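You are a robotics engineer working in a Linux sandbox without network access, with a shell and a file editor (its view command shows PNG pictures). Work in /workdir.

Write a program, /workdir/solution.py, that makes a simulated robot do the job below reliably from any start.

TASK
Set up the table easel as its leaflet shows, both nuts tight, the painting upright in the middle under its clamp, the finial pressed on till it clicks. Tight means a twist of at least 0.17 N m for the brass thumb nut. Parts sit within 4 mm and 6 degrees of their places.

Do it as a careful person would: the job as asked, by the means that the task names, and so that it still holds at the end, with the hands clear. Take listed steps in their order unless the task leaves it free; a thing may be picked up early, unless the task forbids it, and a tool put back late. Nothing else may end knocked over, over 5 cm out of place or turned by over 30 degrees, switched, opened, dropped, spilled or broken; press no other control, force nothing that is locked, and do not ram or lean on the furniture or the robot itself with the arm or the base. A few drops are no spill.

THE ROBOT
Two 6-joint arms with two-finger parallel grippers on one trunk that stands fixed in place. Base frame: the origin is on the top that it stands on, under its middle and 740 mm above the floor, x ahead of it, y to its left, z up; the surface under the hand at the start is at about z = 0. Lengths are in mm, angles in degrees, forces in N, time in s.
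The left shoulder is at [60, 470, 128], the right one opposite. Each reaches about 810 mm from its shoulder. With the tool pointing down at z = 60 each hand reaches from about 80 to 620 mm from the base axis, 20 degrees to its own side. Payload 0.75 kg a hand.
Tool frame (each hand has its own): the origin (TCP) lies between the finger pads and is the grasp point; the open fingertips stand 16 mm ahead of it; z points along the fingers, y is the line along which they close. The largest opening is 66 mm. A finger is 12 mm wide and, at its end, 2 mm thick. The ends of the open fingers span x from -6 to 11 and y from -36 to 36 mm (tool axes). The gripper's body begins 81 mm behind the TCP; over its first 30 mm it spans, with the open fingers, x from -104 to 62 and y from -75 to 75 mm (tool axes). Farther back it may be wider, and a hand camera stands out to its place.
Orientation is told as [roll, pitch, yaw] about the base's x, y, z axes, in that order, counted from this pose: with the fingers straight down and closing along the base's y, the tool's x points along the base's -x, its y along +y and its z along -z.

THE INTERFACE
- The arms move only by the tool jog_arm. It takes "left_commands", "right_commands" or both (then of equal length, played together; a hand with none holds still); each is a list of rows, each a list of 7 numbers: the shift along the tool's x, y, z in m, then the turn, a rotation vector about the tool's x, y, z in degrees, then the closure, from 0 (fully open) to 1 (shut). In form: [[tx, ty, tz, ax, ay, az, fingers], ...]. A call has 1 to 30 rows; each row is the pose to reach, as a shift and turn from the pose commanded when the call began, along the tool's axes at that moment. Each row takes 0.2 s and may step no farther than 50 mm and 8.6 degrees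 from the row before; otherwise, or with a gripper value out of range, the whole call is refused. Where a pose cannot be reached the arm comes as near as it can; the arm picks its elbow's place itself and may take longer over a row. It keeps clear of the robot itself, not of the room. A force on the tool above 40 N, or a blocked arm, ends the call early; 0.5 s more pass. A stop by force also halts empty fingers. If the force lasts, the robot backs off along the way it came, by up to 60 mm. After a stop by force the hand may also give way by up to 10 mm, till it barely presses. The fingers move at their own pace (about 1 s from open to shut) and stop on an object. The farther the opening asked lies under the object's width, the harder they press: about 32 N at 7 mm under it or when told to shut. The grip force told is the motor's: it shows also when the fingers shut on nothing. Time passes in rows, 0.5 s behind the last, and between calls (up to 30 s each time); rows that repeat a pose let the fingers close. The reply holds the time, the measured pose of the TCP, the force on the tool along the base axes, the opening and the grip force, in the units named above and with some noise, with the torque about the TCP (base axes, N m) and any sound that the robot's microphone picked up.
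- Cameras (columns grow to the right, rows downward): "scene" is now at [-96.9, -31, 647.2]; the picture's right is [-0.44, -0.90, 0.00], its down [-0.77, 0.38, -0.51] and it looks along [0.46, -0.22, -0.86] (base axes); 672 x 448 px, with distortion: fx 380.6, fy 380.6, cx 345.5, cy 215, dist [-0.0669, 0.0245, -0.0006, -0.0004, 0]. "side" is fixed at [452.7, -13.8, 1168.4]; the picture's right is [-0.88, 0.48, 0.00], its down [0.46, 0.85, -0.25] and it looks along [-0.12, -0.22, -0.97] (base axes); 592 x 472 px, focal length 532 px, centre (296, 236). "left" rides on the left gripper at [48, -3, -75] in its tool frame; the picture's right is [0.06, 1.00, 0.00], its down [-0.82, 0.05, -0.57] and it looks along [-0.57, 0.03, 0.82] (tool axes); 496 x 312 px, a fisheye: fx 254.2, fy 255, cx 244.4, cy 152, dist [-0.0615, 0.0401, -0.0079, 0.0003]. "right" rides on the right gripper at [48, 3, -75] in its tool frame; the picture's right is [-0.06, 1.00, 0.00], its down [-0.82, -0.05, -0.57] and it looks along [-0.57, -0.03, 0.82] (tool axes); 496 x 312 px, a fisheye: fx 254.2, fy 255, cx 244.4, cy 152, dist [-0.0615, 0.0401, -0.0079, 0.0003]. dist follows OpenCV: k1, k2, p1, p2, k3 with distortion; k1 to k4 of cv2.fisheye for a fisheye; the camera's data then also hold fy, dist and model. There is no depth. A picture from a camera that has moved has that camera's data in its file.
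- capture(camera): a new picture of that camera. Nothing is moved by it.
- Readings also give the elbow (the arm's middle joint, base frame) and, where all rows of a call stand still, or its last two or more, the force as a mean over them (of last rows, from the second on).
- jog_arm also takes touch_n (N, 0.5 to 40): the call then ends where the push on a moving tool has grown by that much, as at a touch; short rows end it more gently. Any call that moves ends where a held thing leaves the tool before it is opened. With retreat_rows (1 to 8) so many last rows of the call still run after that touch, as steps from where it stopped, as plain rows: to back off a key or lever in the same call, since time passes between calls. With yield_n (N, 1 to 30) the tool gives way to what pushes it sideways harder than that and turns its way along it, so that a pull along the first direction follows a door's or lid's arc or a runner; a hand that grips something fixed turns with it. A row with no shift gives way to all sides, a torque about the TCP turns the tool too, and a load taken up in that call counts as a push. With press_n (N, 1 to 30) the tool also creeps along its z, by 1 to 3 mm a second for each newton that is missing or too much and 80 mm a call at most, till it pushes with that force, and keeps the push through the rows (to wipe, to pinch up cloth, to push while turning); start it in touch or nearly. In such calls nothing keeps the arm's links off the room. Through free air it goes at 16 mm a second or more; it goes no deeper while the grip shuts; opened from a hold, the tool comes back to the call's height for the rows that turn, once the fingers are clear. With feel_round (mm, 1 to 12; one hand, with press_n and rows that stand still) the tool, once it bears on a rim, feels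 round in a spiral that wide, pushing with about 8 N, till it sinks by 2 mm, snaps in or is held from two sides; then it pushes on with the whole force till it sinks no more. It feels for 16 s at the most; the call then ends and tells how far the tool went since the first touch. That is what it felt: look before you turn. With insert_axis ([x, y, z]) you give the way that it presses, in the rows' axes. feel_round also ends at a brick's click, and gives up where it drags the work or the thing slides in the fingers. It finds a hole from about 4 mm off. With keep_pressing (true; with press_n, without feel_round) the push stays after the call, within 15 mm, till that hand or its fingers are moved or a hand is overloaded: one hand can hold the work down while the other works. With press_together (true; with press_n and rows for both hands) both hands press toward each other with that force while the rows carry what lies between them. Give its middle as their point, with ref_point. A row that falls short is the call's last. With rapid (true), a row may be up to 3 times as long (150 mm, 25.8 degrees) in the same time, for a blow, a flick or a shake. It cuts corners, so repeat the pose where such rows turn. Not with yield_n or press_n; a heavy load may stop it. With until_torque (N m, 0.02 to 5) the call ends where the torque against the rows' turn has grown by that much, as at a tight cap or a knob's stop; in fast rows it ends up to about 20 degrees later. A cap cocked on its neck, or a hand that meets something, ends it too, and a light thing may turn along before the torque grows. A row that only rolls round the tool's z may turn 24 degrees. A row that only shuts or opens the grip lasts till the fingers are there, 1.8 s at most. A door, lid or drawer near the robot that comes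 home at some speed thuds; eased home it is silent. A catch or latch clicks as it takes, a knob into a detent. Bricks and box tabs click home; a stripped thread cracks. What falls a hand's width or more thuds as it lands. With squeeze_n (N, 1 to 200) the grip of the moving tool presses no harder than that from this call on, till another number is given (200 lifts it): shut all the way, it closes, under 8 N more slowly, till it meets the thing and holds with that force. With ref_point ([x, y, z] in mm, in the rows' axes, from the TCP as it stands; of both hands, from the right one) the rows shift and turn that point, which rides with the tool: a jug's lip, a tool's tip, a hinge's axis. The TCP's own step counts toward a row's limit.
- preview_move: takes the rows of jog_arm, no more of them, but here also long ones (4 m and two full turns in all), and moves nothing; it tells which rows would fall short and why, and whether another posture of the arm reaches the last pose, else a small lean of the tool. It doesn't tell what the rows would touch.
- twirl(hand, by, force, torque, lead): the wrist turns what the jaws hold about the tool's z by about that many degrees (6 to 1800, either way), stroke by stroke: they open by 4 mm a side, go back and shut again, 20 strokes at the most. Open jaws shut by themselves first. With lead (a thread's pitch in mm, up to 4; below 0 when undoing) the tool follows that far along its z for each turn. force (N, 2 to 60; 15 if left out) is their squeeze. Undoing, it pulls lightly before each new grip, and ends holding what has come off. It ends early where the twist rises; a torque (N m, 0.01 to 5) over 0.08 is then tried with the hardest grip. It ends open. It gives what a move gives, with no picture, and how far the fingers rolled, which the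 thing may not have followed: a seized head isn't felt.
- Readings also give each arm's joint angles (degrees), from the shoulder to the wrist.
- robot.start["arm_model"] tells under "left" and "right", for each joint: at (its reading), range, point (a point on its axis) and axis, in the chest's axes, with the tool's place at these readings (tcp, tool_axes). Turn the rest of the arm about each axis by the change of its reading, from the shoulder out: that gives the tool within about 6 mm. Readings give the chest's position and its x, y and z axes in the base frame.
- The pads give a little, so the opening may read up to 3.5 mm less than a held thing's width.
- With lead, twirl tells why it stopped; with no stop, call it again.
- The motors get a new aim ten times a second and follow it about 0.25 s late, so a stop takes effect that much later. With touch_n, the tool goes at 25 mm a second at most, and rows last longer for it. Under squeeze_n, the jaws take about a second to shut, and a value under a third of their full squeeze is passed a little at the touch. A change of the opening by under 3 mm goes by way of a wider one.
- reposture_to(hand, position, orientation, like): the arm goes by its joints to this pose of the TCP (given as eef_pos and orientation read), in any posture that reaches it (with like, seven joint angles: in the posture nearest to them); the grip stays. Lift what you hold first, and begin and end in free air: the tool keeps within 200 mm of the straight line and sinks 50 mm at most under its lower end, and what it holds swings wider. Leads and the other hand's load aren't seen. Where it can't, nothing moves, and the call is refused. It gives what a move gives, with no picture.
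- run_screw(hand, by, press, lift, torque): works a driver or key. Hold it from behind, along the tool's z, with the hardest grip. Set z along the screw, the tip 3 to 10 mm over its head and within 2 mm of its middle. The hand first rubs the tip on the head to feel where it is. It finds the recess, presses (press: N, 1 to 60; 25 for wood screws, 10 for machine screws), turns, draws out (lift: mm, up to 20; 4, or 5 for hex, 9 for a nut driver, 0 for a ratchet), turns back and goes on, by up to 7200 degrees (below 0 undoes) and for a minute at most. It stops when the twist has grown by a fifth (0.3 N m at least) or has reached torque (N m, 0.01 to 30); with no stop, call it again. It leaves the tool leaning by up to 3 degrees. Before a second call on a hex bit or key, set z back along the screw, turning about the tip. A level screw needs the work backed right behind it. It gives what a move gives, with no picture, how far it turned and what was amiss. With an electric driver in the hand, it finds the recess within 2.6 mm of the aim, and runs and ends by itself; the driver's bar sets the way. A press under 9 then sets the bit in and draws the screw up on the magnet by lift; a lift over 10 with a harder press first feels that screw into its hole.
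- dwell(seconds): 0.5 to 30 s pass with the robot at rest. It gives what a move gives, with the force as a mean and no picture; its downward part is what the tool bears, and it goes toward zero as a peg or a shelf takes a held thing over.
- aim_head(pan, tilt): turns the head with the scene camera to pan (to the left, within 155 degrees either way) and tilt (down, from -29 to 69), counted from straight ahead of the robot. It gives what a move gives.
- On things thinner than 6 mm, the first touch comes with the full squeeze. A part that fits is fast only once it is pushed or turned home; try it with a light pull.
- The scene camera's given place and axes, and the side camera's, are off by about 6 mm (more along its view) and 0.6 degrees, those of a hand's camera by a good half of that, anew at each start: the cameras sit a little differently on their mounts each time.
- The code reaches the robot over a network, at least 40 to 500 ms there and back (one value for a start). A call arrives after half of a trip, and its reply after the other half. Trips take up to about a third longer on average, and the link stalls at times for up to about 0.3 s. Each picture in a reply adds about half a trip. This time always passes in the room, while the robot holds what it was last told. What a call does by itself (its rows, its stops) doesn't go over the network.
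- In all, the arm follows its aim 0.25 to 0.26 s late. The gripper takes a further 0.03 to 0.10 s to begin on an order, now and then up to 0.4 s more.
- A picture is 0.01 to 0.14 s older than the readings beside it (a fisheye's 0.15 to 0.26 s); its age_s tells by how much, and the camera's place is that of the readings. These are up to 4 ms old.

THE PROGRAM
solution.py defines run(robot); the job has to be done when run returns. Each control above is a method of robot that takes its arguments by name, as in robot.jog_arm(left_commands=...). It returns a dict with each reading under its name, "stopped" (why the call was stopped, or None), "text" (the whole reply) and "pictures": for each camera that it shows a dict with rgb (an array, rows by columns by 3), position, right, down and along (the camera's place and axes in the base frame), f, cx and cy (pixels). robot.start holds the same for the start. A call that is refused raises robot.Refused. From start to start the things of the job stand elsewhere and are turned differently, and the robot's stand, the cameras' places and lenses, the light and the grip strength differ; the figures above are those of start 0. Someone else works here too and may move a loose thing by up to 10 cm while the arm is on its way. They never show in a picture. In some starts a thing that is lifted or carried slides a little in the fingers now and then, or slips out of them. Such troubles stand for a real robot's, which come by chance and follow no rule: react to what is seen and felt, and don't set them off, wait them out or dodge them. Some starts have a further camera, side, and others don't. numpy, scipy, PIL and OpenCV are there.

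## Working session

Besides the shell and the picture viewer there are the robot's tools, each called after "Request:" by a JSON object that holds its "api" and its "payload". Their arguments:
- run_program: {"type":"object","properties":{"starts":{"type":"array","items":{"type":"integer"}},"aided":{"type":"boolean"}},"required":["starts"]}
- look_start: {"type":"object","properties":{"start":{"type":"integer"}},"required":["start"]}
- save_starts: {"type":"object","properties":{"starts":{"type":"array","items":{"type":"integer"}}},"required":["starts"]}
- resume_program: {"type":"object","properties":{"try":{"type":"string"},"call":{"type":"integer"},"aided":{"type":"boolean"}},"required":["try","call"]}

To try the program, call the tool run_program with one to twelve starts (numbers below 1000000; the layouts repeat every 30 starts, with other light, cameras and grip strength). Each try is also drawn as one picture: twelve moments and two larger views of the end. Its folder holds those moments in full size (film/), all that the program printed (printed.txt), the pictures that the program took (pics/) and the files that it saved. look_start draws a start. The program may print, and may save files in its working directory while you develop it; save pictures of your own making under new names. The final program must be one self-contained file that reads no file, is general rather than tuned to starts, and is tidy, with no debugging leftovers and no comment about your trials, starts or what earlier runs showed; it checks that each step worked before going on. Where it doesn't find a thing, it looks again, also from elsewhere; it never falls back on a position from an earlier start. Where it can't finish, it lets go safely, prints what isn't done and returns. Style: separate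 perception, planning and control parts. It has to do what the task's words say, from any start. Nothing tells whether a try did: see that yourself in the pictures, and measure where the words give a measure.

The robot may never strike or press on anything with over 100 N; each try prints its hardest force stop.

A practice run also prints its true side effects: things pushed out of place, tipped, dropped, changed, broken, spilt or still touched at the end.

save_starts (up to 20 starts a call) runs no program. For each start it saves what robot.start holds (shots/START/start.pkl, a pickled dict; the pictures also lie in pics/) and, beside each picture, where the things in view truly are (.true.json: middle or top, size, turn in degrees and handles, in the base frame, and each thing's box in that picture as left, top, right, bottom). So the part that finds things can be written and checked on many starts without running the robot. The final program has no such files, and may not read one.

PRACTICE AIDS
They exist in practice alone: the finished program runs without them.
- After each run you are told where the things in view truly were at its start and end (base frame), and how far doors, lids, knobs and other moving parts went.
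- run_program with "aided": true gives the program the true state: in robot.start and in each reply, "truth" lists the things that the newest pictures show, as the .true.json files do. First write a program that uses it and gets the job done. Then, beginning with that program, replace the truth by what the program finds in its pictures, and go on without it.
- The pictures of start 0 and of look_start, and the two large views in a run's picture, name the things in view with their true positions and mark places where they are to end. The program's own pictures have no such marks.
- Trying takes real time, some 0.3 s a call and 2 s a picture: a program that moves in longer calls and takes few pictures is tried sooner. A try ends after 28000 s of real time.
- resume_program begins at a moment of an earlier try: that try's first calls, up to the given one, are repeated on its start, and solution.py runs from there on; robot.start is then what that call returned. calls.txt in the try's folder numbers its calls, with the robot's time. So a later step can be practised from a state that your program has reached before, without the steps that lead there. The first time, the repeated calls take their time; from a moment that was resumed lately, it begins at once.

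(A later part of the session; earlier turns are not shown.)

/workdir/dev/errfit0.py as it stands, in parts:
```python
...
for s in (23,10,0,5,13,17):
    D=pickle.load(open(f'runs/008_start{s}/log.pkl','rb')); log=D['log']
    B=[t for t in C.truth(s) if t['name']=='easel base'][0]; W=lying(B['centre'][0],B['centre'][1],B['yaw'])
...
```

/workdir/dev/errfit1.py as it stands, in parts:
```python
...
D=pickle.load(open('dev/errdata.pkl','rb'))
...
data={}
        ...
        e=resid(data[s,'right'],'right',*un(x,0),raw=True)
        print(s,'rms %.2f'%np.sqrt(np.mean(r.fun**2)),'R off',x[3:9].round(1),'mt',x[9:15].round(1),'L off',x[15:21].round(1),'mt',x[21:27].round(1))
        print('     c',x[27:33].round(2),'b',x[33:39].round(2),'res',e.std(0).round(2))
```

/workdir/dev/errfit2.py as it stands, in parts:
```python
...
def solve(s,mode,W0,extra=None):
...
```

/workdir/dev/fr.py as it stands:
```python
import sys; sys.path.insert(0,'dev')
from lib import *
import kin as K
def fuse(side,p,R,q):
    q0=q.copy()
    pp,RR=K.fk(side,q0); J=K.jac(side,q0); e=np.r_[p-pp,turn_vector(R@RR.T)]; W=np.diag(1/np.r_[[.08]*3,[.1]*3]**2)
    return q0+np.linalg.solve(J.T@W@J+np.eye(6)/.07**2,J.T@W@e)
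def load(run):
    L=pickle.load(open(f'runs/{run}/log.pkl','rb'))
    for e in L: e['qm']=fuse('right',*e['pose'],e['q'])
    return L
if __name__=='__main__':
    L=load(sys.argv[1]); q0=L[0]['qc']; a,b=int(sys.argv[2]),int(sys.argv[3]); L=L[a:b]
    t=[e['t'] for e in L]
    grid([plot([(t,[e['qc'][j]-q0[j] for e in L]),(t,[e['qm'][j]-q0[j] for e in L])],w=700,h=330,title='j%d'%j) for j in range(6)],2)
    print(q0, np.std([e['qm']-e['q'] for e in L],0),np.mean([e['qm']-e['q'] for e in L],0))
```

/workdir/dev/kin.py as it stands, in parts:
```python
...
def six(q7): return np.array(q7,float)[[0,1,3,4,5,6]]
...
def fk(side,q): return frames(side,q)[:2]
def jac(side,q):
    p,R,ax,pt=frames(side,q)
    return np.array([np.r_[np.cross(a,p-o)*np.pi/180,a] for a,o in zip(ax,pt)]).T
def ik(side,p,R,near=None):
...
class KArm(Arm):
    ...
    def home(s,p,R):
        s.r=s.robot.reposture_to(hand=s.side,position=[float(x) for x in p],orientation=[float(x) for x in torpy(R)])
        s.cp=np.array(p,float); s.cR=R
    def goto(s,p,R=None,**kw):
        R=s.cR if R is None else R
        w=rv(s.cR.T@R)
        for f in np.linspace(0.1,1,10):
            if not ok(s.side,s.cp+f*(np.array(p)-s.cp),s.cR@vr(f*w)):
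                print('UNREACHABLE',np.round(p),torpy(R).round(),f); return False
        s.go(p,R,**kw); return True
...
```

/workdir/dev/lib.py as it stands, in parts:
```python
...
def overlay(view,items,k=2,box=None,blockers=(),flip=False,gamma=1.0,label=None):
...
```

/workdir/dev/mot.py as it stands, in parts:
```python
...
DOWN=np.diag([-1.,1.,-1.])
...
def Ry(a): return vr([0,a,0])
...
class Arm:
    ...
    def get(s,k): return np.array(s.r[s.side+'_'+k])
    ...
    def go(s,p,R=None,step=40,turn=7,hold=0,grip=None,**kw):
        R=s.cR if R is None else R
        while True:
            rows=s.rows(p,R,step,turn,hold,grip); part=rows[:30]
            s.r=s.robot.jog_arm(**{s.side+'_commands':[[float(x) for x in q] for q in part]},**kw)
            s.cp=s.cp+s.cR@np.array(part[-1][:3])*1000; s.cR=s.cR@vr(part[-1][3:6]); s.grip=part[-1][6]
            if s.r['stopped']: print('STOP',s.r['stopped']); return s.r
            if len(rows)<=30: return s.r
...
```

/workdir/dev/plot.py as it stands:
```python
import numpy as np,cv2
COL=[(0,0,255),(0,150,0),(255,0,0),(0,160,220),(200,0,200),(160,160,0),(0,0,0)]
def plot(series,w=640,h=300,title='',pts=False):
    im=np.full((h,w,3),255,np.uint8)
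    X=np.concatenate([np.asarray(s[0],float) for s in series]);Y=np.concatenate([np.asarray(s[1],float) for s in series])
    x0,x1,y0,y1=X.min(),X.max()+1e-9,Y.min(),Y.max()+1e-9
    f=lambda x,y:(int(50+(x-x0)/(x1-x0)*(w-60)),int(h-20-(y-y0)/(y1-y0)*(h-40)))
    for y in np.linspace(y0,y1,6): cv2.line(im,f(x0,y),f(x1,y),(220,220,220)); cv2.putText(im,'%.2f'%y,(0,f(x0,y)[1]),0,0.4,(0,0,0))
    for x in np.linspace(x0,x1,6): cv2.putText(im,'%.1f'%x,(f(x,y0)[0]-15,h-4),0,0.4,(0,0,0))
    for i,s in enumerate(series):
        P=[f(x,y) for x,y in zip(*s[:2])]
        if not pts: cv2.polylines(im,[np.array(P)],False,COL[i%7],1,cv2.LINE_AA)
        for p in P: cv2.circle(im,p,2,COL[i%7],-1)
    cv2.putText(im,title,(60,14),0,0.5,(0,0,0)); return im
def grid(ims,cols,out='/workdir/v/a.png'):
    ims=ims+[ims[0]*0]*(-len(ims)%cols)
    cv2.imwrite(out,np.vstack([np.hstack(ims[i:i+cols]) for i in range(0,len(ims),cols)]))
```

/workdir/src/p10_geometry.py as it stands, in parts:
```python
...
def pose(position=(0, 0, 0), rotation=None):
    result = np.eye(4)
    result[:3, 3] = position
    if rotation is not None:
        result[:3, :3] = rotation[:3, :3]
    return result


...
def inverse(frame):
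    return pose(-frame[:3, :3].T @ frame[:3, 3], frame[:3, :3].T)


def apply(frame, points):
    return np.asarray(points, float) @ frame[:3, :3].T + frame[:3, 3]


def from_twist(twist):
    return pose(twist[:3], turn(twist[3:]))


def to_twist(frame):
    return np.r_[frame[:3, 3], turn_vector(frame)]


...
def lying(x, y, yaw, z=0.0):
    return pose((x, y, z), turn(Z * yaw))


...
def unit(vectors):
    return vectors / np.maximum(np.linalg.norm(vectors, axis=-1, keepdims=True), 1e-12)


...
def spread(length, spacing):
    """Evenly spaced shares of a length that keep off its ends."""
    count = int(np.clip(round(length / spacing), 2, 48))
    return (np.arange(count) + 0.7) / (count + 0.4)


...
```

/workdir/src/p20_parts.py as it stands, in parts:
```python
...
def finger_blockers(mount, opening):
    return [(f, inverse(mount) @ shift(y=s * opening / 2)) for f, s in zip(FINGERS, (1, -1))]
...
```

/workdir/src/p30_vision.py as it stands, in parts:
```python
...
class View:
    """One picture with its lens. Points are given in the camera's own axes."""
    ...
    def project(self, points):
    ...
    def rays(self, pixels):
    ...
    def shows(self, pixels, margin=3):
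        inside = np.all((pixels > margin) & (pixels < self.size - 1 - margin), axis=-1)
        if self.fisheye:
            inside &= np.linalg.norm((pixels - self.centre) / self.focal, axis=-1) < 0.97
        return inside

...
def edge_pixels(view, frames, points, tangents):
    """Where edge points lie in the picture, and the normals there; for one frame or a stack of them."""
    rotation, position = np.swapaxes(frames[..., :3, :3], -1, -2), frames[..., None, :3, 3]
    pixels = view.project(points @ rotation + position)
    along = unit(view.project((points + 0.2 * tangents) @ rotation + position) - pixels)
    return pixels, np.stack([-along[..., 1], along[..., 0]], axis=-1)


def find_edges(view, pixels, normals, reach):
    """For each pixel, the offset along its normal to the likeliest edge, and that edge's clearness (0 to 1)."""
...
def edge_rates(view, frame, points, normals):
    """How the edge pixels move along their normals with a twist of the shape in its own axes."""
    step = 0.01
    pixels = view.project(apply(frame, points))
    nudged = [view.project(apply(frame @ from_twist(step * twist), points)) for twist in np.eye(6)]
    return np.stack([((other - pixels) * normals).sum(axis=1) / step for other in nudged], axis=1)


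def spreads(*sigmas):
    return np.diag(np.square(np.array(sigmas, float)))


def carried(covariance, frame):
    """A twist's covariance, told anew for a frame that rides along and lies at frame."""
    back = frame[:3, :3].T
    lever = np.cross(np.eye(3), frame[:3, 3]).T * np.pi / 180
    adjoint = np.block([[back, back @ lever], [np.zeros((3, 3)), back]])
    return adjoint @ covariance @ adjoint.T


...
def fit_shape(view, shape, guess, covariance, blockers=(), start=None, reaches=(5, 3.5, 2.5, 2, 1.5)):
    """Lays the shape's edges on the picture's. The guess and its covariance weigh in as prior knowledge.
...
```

Request:
{"api": "run_program", "payload": {"starts": [13]}}

```text
start 13: the program ran to its end; ended at 177 s after 119 calls; force stops 0; side effects: none; picture: runs/010_start13/film.png
truly, at the start (base frame, mm): easel base middle [260.0, -155.0, 28.0], turned -88.0 degrees; easel post middle [256.0, -345.0, 84.0], turned -96.0 degrees; square collar middle [378.0, -108.0, 11.0], turned -88.0 degrees; easel post middle [311.0, -350.0, 84.0], turned -96.0 degrees; square collar middle [380.0, -16.0, 11.0], turned -81.0 degrees; canvas ledge middle [200.0, 92.0, 8.0], turned -59.0 degrees; head rail middle [301.0, 78.0, 7.0], turned -96.0 degrees; easel mast middle [366.0, -355.0, 106.0], turned -96.0 degrees; tulip painting middle [456.0, -42.0, 83.0], turned -109.0 degrees; canvas clamp middle [434.0, 115.0, 10.0], turned -122.0 degrees; water dipper middle [399.0, -453.0, 19.0], turned -105.0 degrees; short round brush middle [162.0, -335.0, 70.0], turned -96.0 degrees; short round brush middle [207.0, -340.0, 70.0], turned -96.0 degrees; brass thumb nut middle [176.0, -465.0, 7.0], turned -30.0 degrees; brass thumb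 nut middle [248.0, -461.0, 7.0], turned -17.0 degrees; wooden finial middle [440.0, -319.0, 11.0], turned -16.0 degrees
truly, at the end (base frame, mm): easel base middle [260.0, -155.0, 28.0], turned -88.0 degrees; easel post middle [256.0, -345.0, 84.0], turned -96.0 degrees; square collar middle [378.0, -108.0, 11.0], turned -88.0 degrees; easel post middle [311.0, -350.0, 84.0], turned -96.0 degrees; square collar middle [380.0, -16.0, 11.0], turned -81.0 degrees; canvas ledge middle [200.0, 92.0, 8.0], turned -59.0 degrees; head rail middle [301.0, 78.0, 7.0], turned -96.0 degrees; easel mast middle [366.0, -355.0, 106.0], turned -96.0 degrees; tulip painting middle [456.0, -42.0, 83.0], turned -109.0 degrees; canvas clamp middle [434.0, 115.0, 10.0], turned -122.0 degrees; water dipper middle [399.0, -453.0, 19.0], turned -105.0 degrees; short round brush middle [162.0, -335.0, 70.0], turned -96.0 degrees; short round brush middle [207.0, -340.0, 70.0], turned -96.0 degrees; brass thumb nut middle [176.0, -465.0, 7.0], turned -30.0 degrees; brass thumb nut middle [248.0, -461.0, 7.0], turned -17.0 degrees; wooden finial middle [440.0, -319.0, 11.0], turned -16.0 degrees
[ 419.6 -251.1   41.8]
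touch3 stopped in row 16 (right hand): the force on the tool changed by as much as was asked; the commanded pose now lies on the row's line, as far along as the tool got | t: 143.4 [ 418.8 -251.5   16.8] [-2.5 -1.5 -0.7]
s None | t: 144.4 144.4 [ 417.8 -252.2   16.9] [-2.8 -1.  -0.1]
up [ 414.8 -254.2   27.3] [-0.2  0.  -2. ]
d2 None | t: 146.1 [ 415.  -254.    27.6] [ 0.5 -0.4 -2.1]
d8 None | t: 147.5 [ 418.3 -251.7   27.5] [1.7 1.3 0.2]
touch6 stopped in row 10 (right hand): the force on the tool changed by as much as was asked; the commanded pose now lies on the row's line, as far along as the tool got | t: 150.1 [ 419.3 -250.8   16.7] [ 0.1 -0.7  6.5]
s None | t: 151.1 151.1 [ 419.3 -250.8   16.7] [0.1 0.5 2.6]
up [ 416.5 -252.6   17.1] [ 0.4 -0.2 -2.7]
press5 None | t: 154.6 154.6 [ 420.5 -250.2   16.7] [ 0.5 -0.5  4. ]
s None | t: 155.6 155.6 [ 420.5 -250.2   16.7] [ 0.1 -1.   3.8]
up [ 416.7 -252.5   17.1] [-0.8 -1.  -1.8]
d4 None | t: 157.6 [ 416.9 -252.4   17.3] [-1.3 -0.6 -0.4]
feel None | t: 175.4 175.4 [ 418.1 -249.4   16.7] [ 4.4  1.8 11.8]
s None | t: 176.4 176.4 [ 418.1 -249.4   16.7] [ 4.8  2.  12. ]
up [ 411.1 -253.3   20.1] [ 2.8  1.8 -2. ]
t: 177.4
left_eef_pos: [396.2, 470.1, 204.9]
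left_orientation: [-0.2, 0.5, 0.0]
left_force: [0.1, 0.5, -0.4]
left_wrist_torque: [0.0, 0.0, 0.01]
left_opening: 65.9
left_grasp_force: 0.0
left_joint angles: [-0.2, -3.9, 0.0, 99.0, 0.2, 85.4, -0.2]
left_elbow: [100.0, 469.2, 430.5]
right_eef_pos: [411.1, -253.3, 20.1]
right_orientation: [-0.7, 0.9, 0.5]
right_force: [2.8, 1.8, -2.0]
right_wrist_torque: [0.07, -0.08, 0.02]
right_opening: 0.0
right_grasp_force: 26.2
right_joint angles: [31.7, 21.6, 0.0, 101.7, -0.1, 57.8, 31.2]
right_elbow: [199.9, -383.6, 386.6]
right joints allow a turn about the tool's z of: [140.0, -200.0]
chest position: [-0.1, -0.0, 128.1]
chest axes: [[1.0, 0.0, 0.0], [0.0, 1.0, 0.0], [0.0, 0.0, 1.0]]
head pan, tilt: [-10.4, 60.8]
```

```bash
cd /workdir && python3 - <<'E'
import sys; sys.path.insert(0,'dev')
from fr import *
L=load('010_start13')
for tag in ('d','zero','tiny','zero6','tiny6','fast','slow'):
    E=[e for e in L if e['tag']==tag]; dq=np.array([e['qm']-e['qc'] for e in E]); dp=np.array([e['pose'][0]-e['cp'] for e in E])
    print(tag,'dq mean',dq.mean(0).round(2),'sd',dq.std(0).round(2),'dp',dp.mean(0).round(2),dp.std(0).round(2))
    if tag in('zero','tiny','slow'): print(np.c_[dq,dp].round(2))
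print([e['text'][:600].split('\n')[0:1] for e in L if e['tag']=='feel'],[l for e in L if e['tag']=='feel' for l in e['text'].split('\n') if not l.startswith(('left','right'))])
E
```

```text
d dq mean [ 0.1   2.4  -0.29  0.03  0.26 -0.19] sd [0. 0. 0. 0. 0. 0.] dp [  2.    2.2 -16.2] [0. 0. 0.]
zero dq mean [ 0.1   2.25 -0.25  0.02  0.18 -0.19] sd [0.01 0.07 0.04 0.01 0.03 0.  ] dp [  1.99   2.17 -15.31] [0.09 0.11 0.56]
[[  0.1    2.39  -0.3    0.03   0.27  -0.19   2.     2.2  -16.1 ]
 [  0.1    2.37  -0.28   0.03   0.24  -0.19   2.     2.2  -16.1 ]
 [  0.11   2.36  -0.27   0.01   0.23  -0.19   2.     2.2  -16.  ]
 [  0.11   2.33  -0.25   0.01   0.19  -0.19   2.     2.2  -15.9 ]
 [  0.1    2.28  -0.2    0.01   0.17  -0.19   1.9    2.1  -15.8 ]
 [  0.09   2.27  -0.2    0.03   0.17  -0.2    1.9    2.1  -15.7 ]
 [  0.08   2.22  -0.2    0.03   0.16  -0.2    1.9    2.   -15.4 ]
 [  0.08   2.2   -0.21   0.03   0.17  -0.2    1.9    2.   -15.2 ]
 [  0.09   2.19  -0.2    0.02   0.16  -0.2    1.9    2.   -15.1 ]
 [  0.1    2.18  -0.22   0.02   0.16  -0.19   1.9    2.1  -15.  ]
 [  0.1    2.22  -0.29   0.02   0.17  -0.19   2.1    2.3  -14.9 ]
 [  0.1    2.21  -0.3    0.02   0.17  -0.19   2.1    2.3  -14.8 ]
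 [  0.1    2.2   -0.3    0.02   0.18  -0.19   2.1    2.3  -14.7 ]
 [  0.1    2.18  -0.29   0.02   0.16  -0.19   2.1    2.3  -14.6 ]
 [  0.1    2.16  -0.3    0.02   0.17  -0.19   2.1    2.3  -14.4 ]]
tiny dq mean [ 0.13  2.03 -0.26  0.01  0.18 -0.17] sd [0.02 0.05 0.01 0.02 0.01 0.03] dp [  1.72   2.26 -13.63] [0.1  0.05 0.39]
[[  0.11   2.12  -0.27   0.01   0.18  -0.19   1.9    2.2  -14.3 ]
 [  0.11   2.1   -0.25   0.04   0.18  -0.19   1.8    2.2  -14.2 ]
 [  0.11   2.09  -0.26   0.04   0.19  -0.19   1.8    2.2  -14.1 ]
 [  0.11   2.08  -0.27   0.04   0.19  -0.19   1.8    2.2  -14.  ]
 [  0.11   2.07  -0.27   0.04   0.19  -0.19   1.8    2.2  -13.9 ]
 [  0.12   2.05  -0.26   0.01   0.17  -0.18   1.8    2.2  -13.8 ]
 [  0.14   2.03  -0.25   0.02   0.19  -0.18   1.6    2.3  -13.7 ]
 [  0.15   2.01  -0.25   0.     0.18  -0.18   1.6    2.3  -13.6 ]
 [  0.15   2.    -0.25   0.     0.18  -0.18   1.6    2.3  -13.5 ]
 [  0.15   2.    -0.26   0.     0.19  -0.18   1.6    2.3  -13.4 ]
 [  0.15   1.99  -0.26   0.     0.19  -0.18   1.6    2.3  -13.3 ]
 [  0.15   1.98  -0.27   0.     0.2   -0.18   1.6    2.3  -13.2 ]
 [  0.14   1.99  -0.29  -0.01   0.18  -0.11   1.8    2.3  -13.2 ]
 [  0.14   1.99  -0.29  -0.01   0.18  -0.11   1.8    2.3  -13.2 ]
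 [  0.15   1.96  -0.27  -0.01   0.17  -0.11   1.7    2.3  -13.1 ]]
zero6 dq mean [ 0.14  1.85 -0.29 -0.01  0.16 -0.11] sd [0.01 0.06 0.02 0.01 0.01 0.  ] dp [  1.73   2.23 -12.13] [0.13 0.05 0.42]
tiny6 dq mean [ 0.1   1.64 -0.12  0.    0.16 -0.12] sd [0.03 0.07 0.12 0.01 0.01 0.01] dp [  1.12   1.59 -11.53] [0.34 0.44 0.18]
fast dq mean [ 0.04  1.41 -0.2  -0.    0.41 -0.18] sd [0.05 0.05 0.17 0.02 0.08 0.04] dp [ 0.7   0.72 -9.33] [0.62 0.39 0.86]
slow dq mean [ 0.05  1.19 -0.06 -0.01  0.32 -0.13] sd [0.05 0.07 0.14 0.01 0.1  0.05] dp [ 0.26  0.59 -8.44] [0.38 0.37 0.95]
[[  0.13   1.33   0.15  -0.01   0.15  -0.11  -0.1    1.   -10.6 ]
 [ -0.03   1.29  -0.12  -0.01   0.33  -0.2    0.8    0.2   -8.9 ]
 [ -0.03   1.25  -0.09  -0.01   0.33  -0.2    0.7    0.1   -8.7 ]
 [  0.02   1.21  -0.03   0.     0.24  -0.22   0.5    0.5   -8.8 ]
 [  0.07   1.2   -0.18  -0.02   0.46  -0.13   0.2    0.6   -7.9 ]
 [  0.15   1.19  -0.24  -0.     0.44  -0.04   0.1    1.3   -7.5 ]
 [  0.05   1.18   0.11  -0.01   0.39  -0.11  -0.5    0.1   -9.2 ]
 [  0.04   1.16  -0.3   -0.01   0.44  -0.11   0.7    0.7   -7.  ]
 [  0.06   1.15   0.03  -0.01   0.26  -0.1    0.1    0.5   -8.6 ]
 [  0.06   1.13   0.1   -0.01   0.24  -0.1   -0.1    0.4   -8.8 ]
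 [  0.09   1.12  -0.22  -0.01   0.33  -0.09   0.5    1.1   -7.1 ]
 [  0.06   1.09   0.03  -0.     0.19  -0.1    0.2    0.6   -8.2 ]]
[['t: 175.4']] ['t: 175.4', 'the right tool went since the first touch: [-3.0, 0.2, 0.0]', 'chest position: [-0.1, -0.0, 128.1]', 'chest axes: [[1.0, 0.0, 0.0002], [0.0, 1.0, -0.0001], [-0.0002, 0.0001, 1.0]]', 'head pan, tilt: [-10.4, 60.8]']
```

```bash
cd /workdir && cat > dev/fr2.py <<'E'
import sys; sys.path.insert(0,'dev')
from fr import *
L=load(sys.argv[1]); q0=L[0]['qc']
for e in L:
    J=K.jac('right',e['qm']); e['tau']=(J[:3].T@e['force'])*180/np.pi/1000+J[3:].T@e['torque']
dq=np.array([e['qm']-e['qc'] for e in L]); tau=np.array([e['tau'] for e in L])
ims=[]
for j in range(6):
    A=np.c_[dq[:,j],np.ones(len(L))]; c=np.linalg.lstsq(A,tau[:,j],rcond=None)[0]
    print(j,c,np.std(tau[:,j]-A@c),np.std(tau[:,j]))
    n=slice(0,130); t=np.array([e['t'] for e in L])[n]
    ims.append(plot([(t,dq[n,j]),(t,tau[n,j]/abs(tau[n,j]).max()*abs(dq[n,j]).max())],w=700,h=330,title='j%d taumax %.2f'%(j,abs(tau[n,j]).max())))
grid(ims,2)
E
python3 dev/fr2.py 009_start10
```

```text
0 [ 0.373 -0.014] 0.20288458743727306 0.21186239491339584
1 [ 0.546 -0.557] 0.25614045521498985 0.5233965939059957
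2 [ 1.047 -0.199] 0.46240587222972007 0.5566954740507868
3 [0.2   0.001] 0.10729592115400378 0.11136453705063579
4 [ 0.204 -0.129] 0.2543143730865407 0.2608903400453968
5 [ 0.    -0.003] 0.020314095793272365 0.020314139337318494
```

View /workdir/v/a.png

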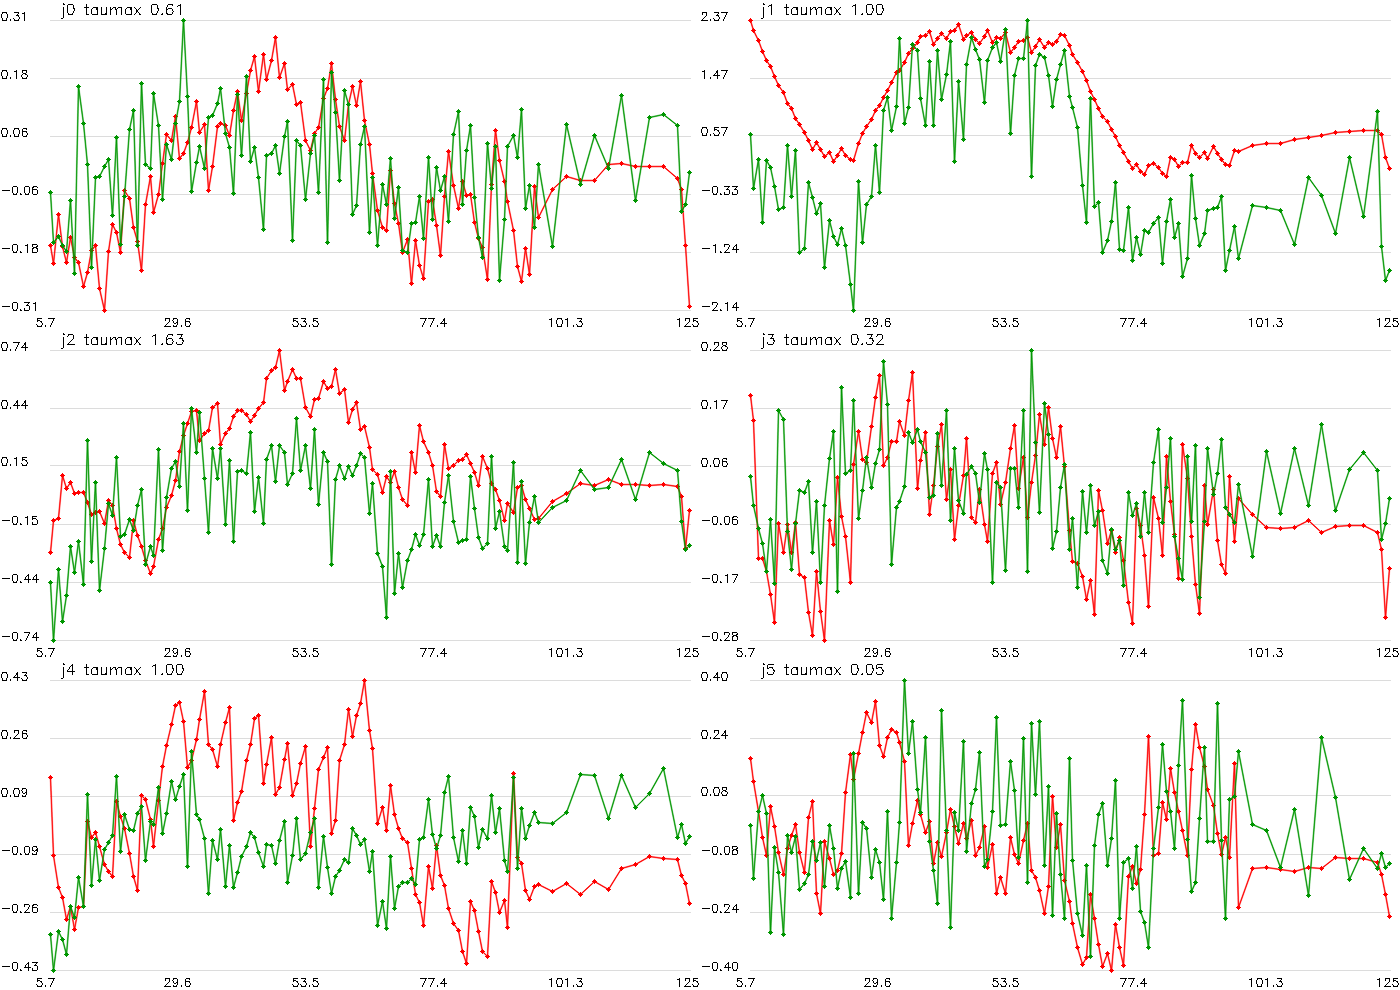

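```bash
cd /workdir && cat > solution.py <<'E'
import sys; sys.path.insert(0,'/workdir/dev')
from kin import *
import os,pickle
def run(robot):
    a=KArm(robot,'right')
    p,_=a.pose(); a.home([p[0],p[1],330],DOWN)
    R0=Ry(10)@DOWN; p0=np.array([350,-160,150.])
    a.goto([350,-160,330],R0); a.goto(p0,R0,hold=1); q0=ik('right',p0,R0)
    log=[]
    def to(dq,tag,hold=0):
        a.go(*fk('right',q0+dq),hold=hold); pic=robot.capture(camera='right')['pictures']['right']
        log.append(dict(tag=tag,t=a.r['t'],qc=ik('right',a.cp,a.cR),pose=a.pose(),q=six(a.get('joint angles')),pic=pic))
    sc=np.array([1,1.,1,1,1,1])
    for x in np.r_[np.arange(0,2.4,.06)]: to(x*sc,'ramp')
    for x in np.r_[np.arange(0,1.2,.06)]: to(2.4*sc+[x,0,0,0,0,0],'j0')
    for x in np.r_[np.arange(0,1.2,.06)]: to(2.4*sc+[1.2,0,0,0,x,0],'j4')
    pickle.dump(log,open('log.pkl','wb'))
E
```

```text
(no output)
```

Request:
{"api": "run_program", "payload": {"starts": [10]}}

```text
start 10: the program ran to its end; ended at 78 s after 162 calls; force stops 0; side effects: none; picture: runs/011_start10/film.png
truly, at the start (base frame, mm): easel base middle [333.0, -156.0, 28.0], turned -88.0 degrees; easel post middle [237.0, -355.0, 84.0], turned -83.0 degrees; square collar middle [455.0, -37.0, 11.0], turned -103.0 degrees; easel post middle [292.0, -348.0, 84.0], turned -83.0 degrees; square collar middle [355.0, 75.0, 11.0], turned -82.0 degrees; canvas ledge middle [113.0, -43.0, 8.0], turned -87.0 degrees; head rail middle [266.0, 72.0, 7.0], turned -120.0 degrees; easel mast middle [346.0, -342.0, 106.0], turned -83.0 degrees; tulip painting middle [520.0, 58.0, 83.0], turned -79.0 degrees; canvas clamp middle [375.0, 167.0, 10.0], turned -56.0 degrees; water dipper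 middle [441.0, -429.0, 19.0], turned -88.0 degrees; short round brush middle [143.0, -366.0, 70.0], turned -83.0 degrees; short round brush middle [188.0, -360.0, 70.0], turned -83.0 degrees; brass thumb nut middle [236.0, -463.0, 7.0], turned -12.0 degrees; brass thumb nut middle [298.0, -475.0, 7.0], turned 13.0 degrees; wooden finial middle [426.0, -319.0, 11.0], turned 0.0 degrees
truly, at the end (base frame, mm): easel base middle [333.0, -156.0, 28.0], turned -88.0 degrees; easel post middle [237.0, -355.0, 84.0], turned -83.0 degrees; square collar middle [455.0, -37.0, 11.0], turned -103.0 degrees; easel post middle [292.0, -348.0, 84.0], turned -83.0 degrees; square collar middle [355.0, 75.0, 11.0], turned -82.0 degrees; canvas ledge middle [113.0, -43.0, 8.0], turned -87.0 degrees; head rail middle [266.0, 72.0, 7.0], turned -120.0 degrees; easel mast middle [346.0, -342.0, 106.0], turned -83.0 degrees; tulip painting middle [520.0, 58.0, 83.0], turned -79.0 degrees; canvas clamp middle [375.0, 167.0, 10.0], turned -56.0 degrees; water dipper middle [441.0, -429.0, 19.0], turned -88.0 degrees; short round brush middle [143.0, -366.0, 70.0], turned -83.0 degrees; short round brush middle [188.0, -360.0, 70.0], turned -83.0 degrees; brass thumb nut middle [236.0, -463.0, 7.0], turned -12.0 degrees; brass thumb nut middle [298.0, -475.0, 7.0], turned 13.0 degrees; wooden finial middle [426.0, -319.0, 11.0], turned 0.0 degrees
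UNREACHABLE [ 350 -160  330] [ 0. 10.  0.] 0.9
```

```bash
cd /workdir && cat > dev/fr3.py <<'E'
import sys; sys.path.insert(0,'dev')
from fr import *
L=load('011_start10'); W=lying(333,-156,-88); fr=None
off=np.array([0.9,0.2,0.2,-2.6,-0.3,0.9]); bl=finger_blockers(NOMINAL_MOUNT['right'],66)
Ms=[]
for e in L:
    v=View(e['pic']); g=inverse(pose(*K.fk('right',e['qm']+off))@NOMINAL_MOUNT['right'])@W
    f=fit_shape(v,BASE,g,carried(spreads(5,5,5,3,3,3),g),bl,reaches=(6,4,3,2,2,1.5,1.5)); e['f']=f
    Ms.append(to_twist(inverse(NOMINAL_MOUNT['right'])@inverse(pose(*K.fk('right',e['qm']+off)))@W@inverse(f.frame)))
M=NOMINAL_MOUNT['right']@from_twist(np.mean(Ms,0)); print(np.mean(Ms,0),np.std(Ms,0))
E=[]
for e in L:
    T=W@inverse(e['f'].frame)@inverse(M); e['qt']=K.ik('right',T[:3,3],T[:3,:3])-off
    T2=pose(*K.fk('right',e['qm']+off)); E.append(apply(T,[0,0,130])-apply(T2,[0,0,130]))
print(np.std(E,0),np.std(np.diff(E,axis=0),0)/1.41)
t=np.arange(len(L)); q0=L[0]['qc']
grid([plot([(t,[e[k][j]-q0[j] for e in L]) for k in('qc','qm','qt')],w=700,h=330,title='j%d'%j) for j in range(6)],2)
E
python3 dev/fr3.py
```

```text
[ 1.396  0.533  1.834 -0.232 -0.301  0.312] [0.205 0.261 0.154 0.075 0.063 0.037]
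[0.253 0.205 0.142] [0.253 0.177 0.106]
```

View /workdir/v/a.png

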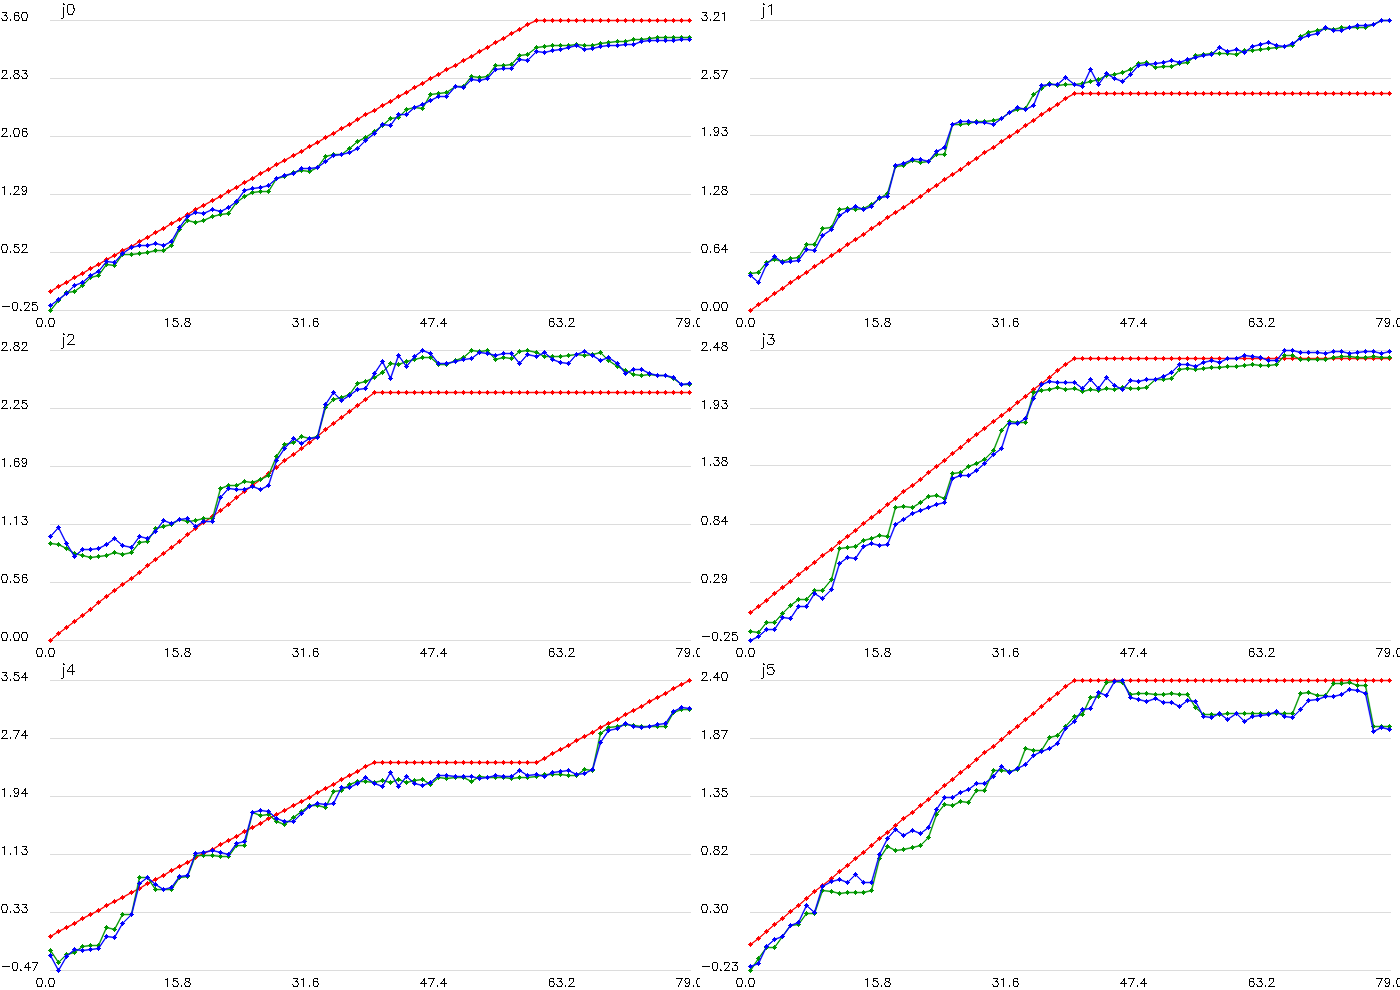

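```bash
cd /workdir && cat > dev/fing0.py <<'E'
import sys; sys.path.insert(0,'dev')
from errfit2 import *
out={}
for s in D:
    x,e,g=solve(s,'off',D[s][0]['W'])
    log=pickle.load(open(f'runs/008_start{s}/log.pkl','rb'))['log']
    for i,side in enumerate(('right','left')):
        P=[e['pic'] for e in log if e['side']==side]
        pic=dict(P[0]); pic['rgb']=np.percentile(np.array([p['rgb'] for p in P]),65,axis=0).astype(np.uint8)
        out[s,side]=dict(pic=pic,mount=data[s,side][0]['M']@from_twist(x[9+12*i:15+12*i]),told=data[s,side][0]['M'],off=x[3+12*i:9+12*i])
        print(s,side,to_twist(inverse(NOMINAL_MOUNT[side])@out[s,side]['told']).round(2),to_twist(inverse(NOMINAL_MOUNT[side])@out[s,side]['mount']).round(2),pic['f'],pic['fy'],pic['cx'],pic['cy'],pic['dist'])
pickle.dump(out,open('dev/fing.pkl','wb'))
o=out[10,'right']; im=cv2.resize((255*(o['pic']['rgb'][:,:,::-1]/255)**.7).astype(np.uint8),None,fx=3,fy=3,interpolation=cv2.INTER_CUBIC)
for x in range(0,496,50): cv2.line(im,(x*3+1,0),(x*3+1,10),(0,0,255)); cv2.putText(im,str(x),(x*3,22),0,.45,(0,0,255))
for y in range(0,312,25): cv2.line(im,(0,y*3+1),(10,y*3+1),(0,0,255)); cv2.putText(im,str(y),(12,y*3+5),0,.45,(0,0,255))
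cv2.imwrite('v/a.png',im)
E
python3 dev/fing0.py | grep -v -e med -e res
```

```text
23 right [ 0.26 -0.5   0.97 -0.03  0.01  0.04] [ 2.08  1.74 -2.48 -0.02 -0.18 -0.12] 254.2 255.0 244.4 152.0 [-0.061  0.04  -0.008  0.   ]
23 left [-0.06  0.07  0.29  0.   -0.01  0.05] [ 1.07  1.29 -6.08 -0.13  0.44  0.44] 254.2 255.0 244.4 152.0 [-0.061  0.04  -0.008  0.   ]
10 right [ 0.2  -0.32  0.99 -0.03 -0.01 -0.03] [-0.06 -0.12  1.94  0.06 -0.1  -0.05] 254.2 255.0 244.4 152.0 [-0.061  0.04  -0.008  0.   ]
10 left [-0.29  0.04  0.28 -0.05  0.01  0.  ] [ 0.    0.23  6.89 -0.07  0.25  0.33] 254.2 255.0 244.4 152.0 [-0.061  0.04  -0.008  0.   ]
0 right [ 0.19 -0.89  1.16 -0.02  0.02 -0.1 ] [ 3.55 -0.98  2.13 -0.28  0.16 -0.16] 254.2 255.0 244.4 152.0 [-0.061  0.04  -0.008  0.   ]
0 left [ 0.32  0.44  0.4  -0.04  0.06 -0.07] [ 4.28  3.12 -4.01 -0.1   0.25  0.02] 254.2 255.0 244.4 152.0 [-0.061  0.04  -0.008  0.   ]
5 right [-0.43 -0.69  1.23  0.01 -0.   -0.01] [-0.37 -1.27  3.91  0.16  0.06 -0.01] 254.2 255.0 244.4 152.0 [-0.061  0.04  -0.008  0.   ]
5 left [ 0.54 -0.23 -0.18 -0.    0.01  0.01] [ 2.   -0.33 -6.58 -0.26  0.2   0.02] 254.2 255.0 244.4 152.0 [-0.061  0.04  -0.008  0.   ]
13 right [-0.56 -0.3   1.3   0.   -0.05  0.  ] [ 0.69 -2.51  9.42  0.19  0.04 -0.01] 254.2 255.0 244.4 152.0 [-0.061  0.04  -0.008  0.   ]
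13 left [ 0.19 -0.42 -0.26 -0.05 -0.01  0.03] [ 0.27 -2.42  8.39 -0.28  0.18  0.16] 254.2 255.0 244.4 152.0 [-0.061  0.04  -0.008  0.   ]
17 right [-0.38 -0.99  1.1  -0.03 -0.04  0.07] [ 2.55  0.02 -1.43 -0.3  -0.2  -0.03] 254.2 255.0 244.4 152.0 [-0.061  0.04  -0.008  0.   ]
17 left [ 0.19  0.43 -0.01 -0.03 -0.03  0.08] [ 0.48 -1.79  4.82  0.23 -0.18 -0.01] 254.2 255.0 244.4 152.0 [-0.061  0.04  -0.008  0.   ]
```

View /workdir/v/a.png

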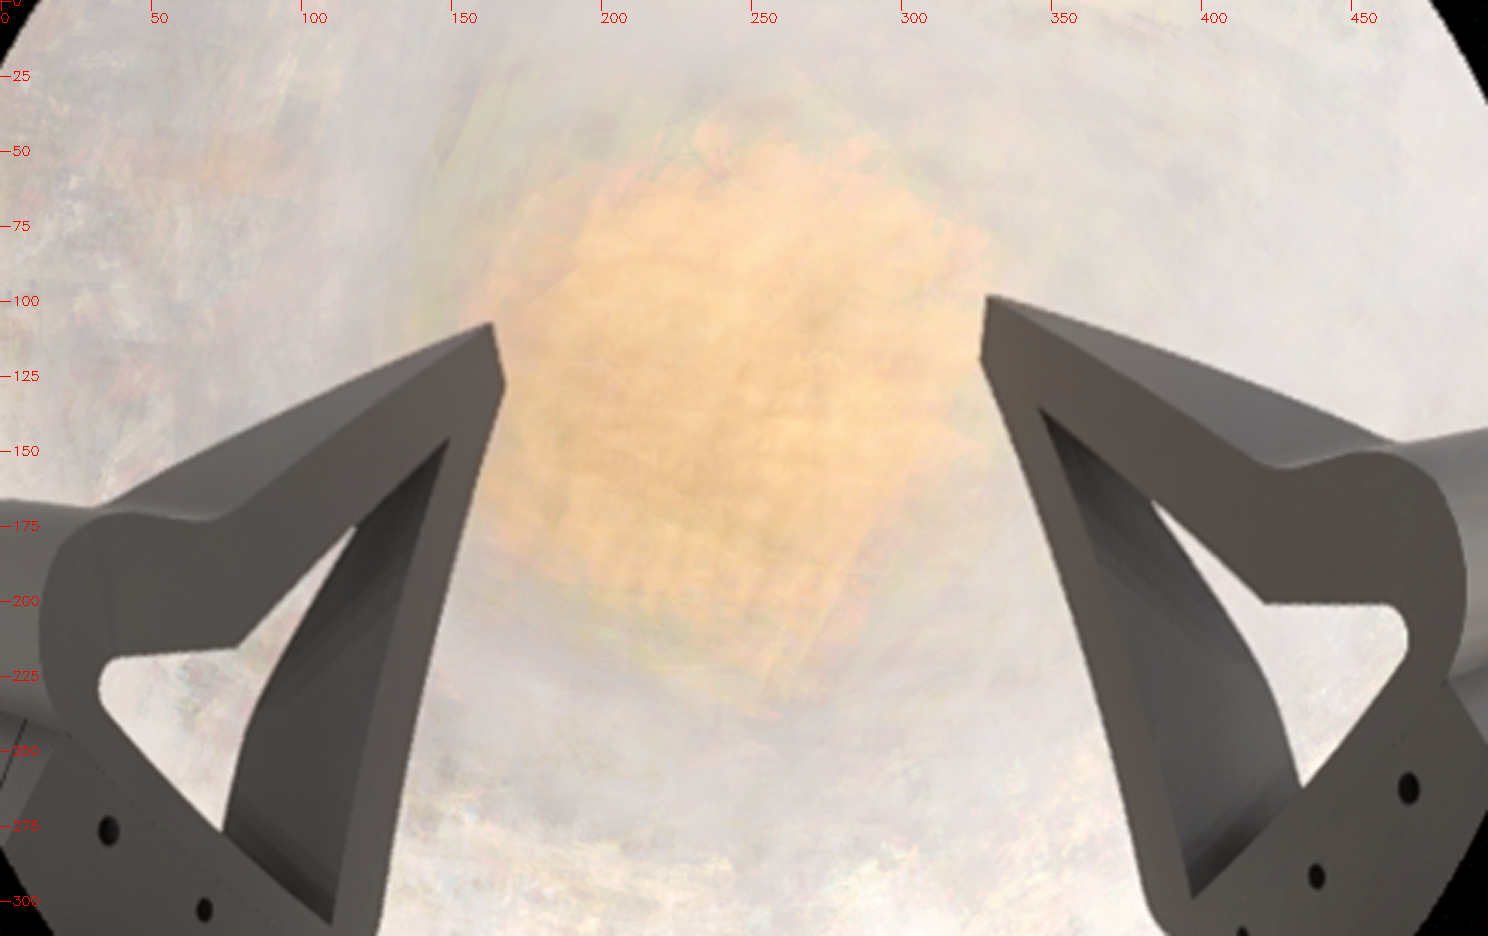

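```bash
cd /workdir && cat >> src/p10_geometry.py <<'E'


class Wires:
    """Straight edges that are known to show, such as those of the fingers in the hand's own camera."""

    def __init__(self, segments):
        points, tangents = [], []
        for start, end in np.array(segments, float):
            shares = spread(np.linalg.norm(end - start), 1.0)
            points.append(start + shares[:, None] * (end - start))
            tangents.append(np.tile(unit(end - start), (len(shares), 1)))
        self.points, self.tangents = np.concatenate(points), np.concatenate(tangents)

    def edges(self, eye):
        return self.points, self.tangents, 0 * self.points

    def hides(self, points, eye):
        return np.zeros(len(points), bool)
E
cat > dev/fing1.py <<'E'
import sys; sys.path.insert(0,'dev')
from lib import *
O=pickle.load(open('dev/fing.pkl','rb'))
o=O[10,'right']; v=View(o['pic']); M=o['mount']
def tri(a,b):
    ra=M[:3,:3]@v.rays(np.array(a,float)); rb=M[:3,:3]@v.rays(np.array(b,float)); oa=M[:3,3].copy(); ob=oa.copy()
    ra[1]*=-1; oa[1]*=-1
    A=np.zeros((3,3)); c=np.zeros(3)
    for r,q in((ra,oa),(rb,ob)): P=np.eye(3)-np.outer(r,r); A+=P; c+=P@q
    return np.linalg.solve(A,c)
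pts=dict(tipn=((163.7,107),(328.7,98)),tipf=((168,128),(326.3,119.5)),apex=((149,146),(346,134.5)),wfar=((110.7,307.3),(396.7,298.7)),wk=((79,215),(421,200.3)),wl=((41,218.5),(461,201)),wb=((35,238),(468,221)),hole=((36,276.5),(469,262.5)),hole2=((68,303),(438.5,291.7)),bend=((70,173),(425,155)))
P={k:tri(*v_) for k,v_ in pts.items()}
for k in P: print(k,P[k].round(1))
def onplane(px,y=None):
    r=M[:3,:3]@v.rays(np.array(px,float)); n=np.array([0,1,np.tan(np.radians(5.5))]); return M[:3,3]+r*((n@P['tipn'])-n@M[:3,3])/(n@r)
def at(px,z):
    r=M[:3,:3]@v.rays(np.array(px,float)); return M[:3,3]+r*(z-M[2,3])/r[2]
seg=np.array([[P['tipn'],P['tipf']],[P['tipf'],onplane((378,288))],[at((335,99),17),at((455,143),-28)],[P['wk']+.42*(P['apex']-P['wk']),P['wk']],[P['wk'],P['wl']],[P['wb'],P['wb']+.33*(P['wfar']-P['wb'])]])
def wires(seg): return Wires(np.r_[seg,seg*[1,-1,1]])
views={k:View(o['pic']) for k,o in O.items()}; fr={k:inverse(o['mount']) for k,o in O.items()}
for it in range(8):
    n=seg.size; H=np.eye(n)/1.0**2; g=np.zeros(n); w0=wires(seg); alts=[]
    for i in range(n):
        s2=seg.copy(); s2.flat[i]+=1e-4; alts.append(wires(s2).points)
    for k,v in views.items():
        guess=inverse(O[k]['mount']); cov=carried(spreads(.5,.5,.7,.1,.1,.1),guess)
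        f=fit_shape(v,w0,guess,cov,start=fr[k],reaches=(5,3,2) if it==0 else (2,1.5)); fr[k]=f.frame
        px,nm=edge_pixels(v,f.frame,w0.points,w0.tangents); off,cl=find_edges(v,px,nm,3 if it<3 else 1.5); cl*=v.shows(px); J=edge_rates(v,f.frame,w0.points,nm)
        K=np.array([((v.project(apply(f.frame,a))-px)*nm).sum(1)/1e-4 for a in alts]).T; w=cl/(1+(off/(1.5 if it<3 else .6))**2)**2
        A=J.T@(J*w[:,None])+np.linalg.inv(cov); B=K.T@(J*w[:,None]); H+=K.T@(K*w[:,None])-B@np.linalg.solve(A,B.T); g+=K.T@(w*off)
        if it==7:
            f2=fit_shape(v,w0,inverse(NOMINAL_MOUNT[k[1]]),carried(spreads(4,4,7,.3,.3,.3),guess),start=f.frame,reaches=(2,1.5,1.5))
            print(k,round(f.share,2),'rms %.2f'%np.sqrt(np.sum(w*off**2)/w.sum()),to_twist(guess@inverse(f.frame)).round(2),to_twist(guess@inverse(f2.frame)).round(2),np.sqrt(np.diag(f2.covariance)).round(2))
    seg=seg+np.linalg.solve(H,g).reshape(seg.shape)
print((seg-[0,33,0]).round(2).tolist())
grid([overlay(views[k],[(wires(seg),fr[k])],k=2,gamma=.7) for k in ((13,'right'),(23,'left'))],1)
E
python3 dev/fing1.py
```

```text
tipn [-7.9 46.7 53.5]
tipf [-16.8  43.4  44.5]
apex [-13.3  46.7  22.3]
wfar [-47.2  58.5 -46.3]
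wk [-10.8  61.  -25.4]
wl [ -5.8  73.8 -33.3]
wb [ -4.6  69.2 -42.8]
hole [ -8.   63.7 -54.9]
hole2 [-25.3  62.5 -55.3]
bend [  7.4  55.3 -23.4]
(23, 'right') 0.42 rms 0.14 [ 0.66  0.07  0.14 -0.    0.05 -0.02] [ 0.66  0.12  0.1  -0.    0.07  0.02] [0.12 0.24 0.14 0.16 0.2  0.24]
(23, 'left') 0.39 rms 0.16 [-1.09  0.33 -0.71 -0.02 -0.13 -0.05] [-1.    0.38 -0.61  0.07 -0.23 -0.22] [0.13 0.24 0.15 0.16 0.21 0.24]
(10, 'right') 0.38 rms 0.12 [-0.09  0.2   0.68  0.    0.01  0.04] [-0.22  0.16  0.75  0.01  0.07  0.06] [0.12 0.23 0.31 0.15 0.19 0.23]
(10, 'left') 0.23 rms 0.16 [-0.05 -0.46 -0.18  0.02 -0.02 -0.04] [-0.02 -0.26 -0.75  0.14 -0.16 -0.15] [0.25 0.29 0.57 0.19 0.25 0.22]
(0, 'right') 0.36 rms 0.15 [ 1.01  0.31  0.51 -0.01  0.11  0.02] [ 1.65  0.07  1.08  0.14 -0.12  0.25] [0.13 0.23 0.37 0.15 0.19 0.24]
(0, 'left') 0.47 rms 0.18 [-1.52 -0.51 -0.4   0.03 -0.13  0.01] [-1.7  -0.64 -0.37  0.02 -0.08 -0.06] [0.13 0.22 0.11 0.16 0.2  0.22]
(5, 'right') 0.38 rms 0.13 [ 0.92  0.21  0.98 -0.01  0.05 -0.05] [ 1.35  0.03  1.12 -0.08 -0.13  0.  ] [0.12 0.23 0.36 0.15 0.19 0.23]
(5, 'left') 0.48 rms 0.17 [-0.02 -0.39 -1.03  0.02 -0.02 -0.08] [ 0.11 -0.1  -1.15  0.17 -0.1  -0.15] [0.13 0.22 0.12 0.16 0.22 0.23]
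(13, 'right') 0.19 rms 0.11 [ 0.23 -0.02 -0.17  0.01  0.03  0.02] [-0.57  0.06 -2.45 -0.06  0.05  0.1 ] [0.36 0.35 0.89 0.19 0.25 0.24]
(13, 'left') 0.09 rms 0.37 [ 0.12 -0.12 -0.2   0.01  0.01 -0.01] [ 0.33  0.48 -0.63  0.3  -0.18 -0.18] [0.39 0.59 0.65 0.29 0.29 0.29]
(17, 'right') 0.42 rms 0.14 [ 1.48  0.56  0.14 -0.03  0.11 -0.06] [ 1.43  0.9   0.11  0.16  0.13 -0.11] [0.12 0.23 0.13 0.16 0.2  0.23]
(17, 'left') 0.18 rms 0.17 [-0.21 -0.44 -0.24  0.02 -0.    0.04] [ 0.35 -1.35 -2.21 -0.16  0.14 -0.13] [0.59 0.39 0.93 0.19 0.27 0.26]
[[[-4.1, 11.74, 50.02], [-13.96, 8.89, 41.91]], [[-15.91, 9.11, 43.97], [-45.98, 17.38, -40.84]], [[7.12, 11.21, 20.96], [17.4, 35.21, -24.14]], [[-4.91, 21.27, -5.09], [-2.49, 25.08, -25.6]], [[-5.47, 27.18, -22.93], [0.94, 38.77, -31.87]], [[-2.55, 28.75, -43.56], [-16.8, 26.14, -45.05]]]
```

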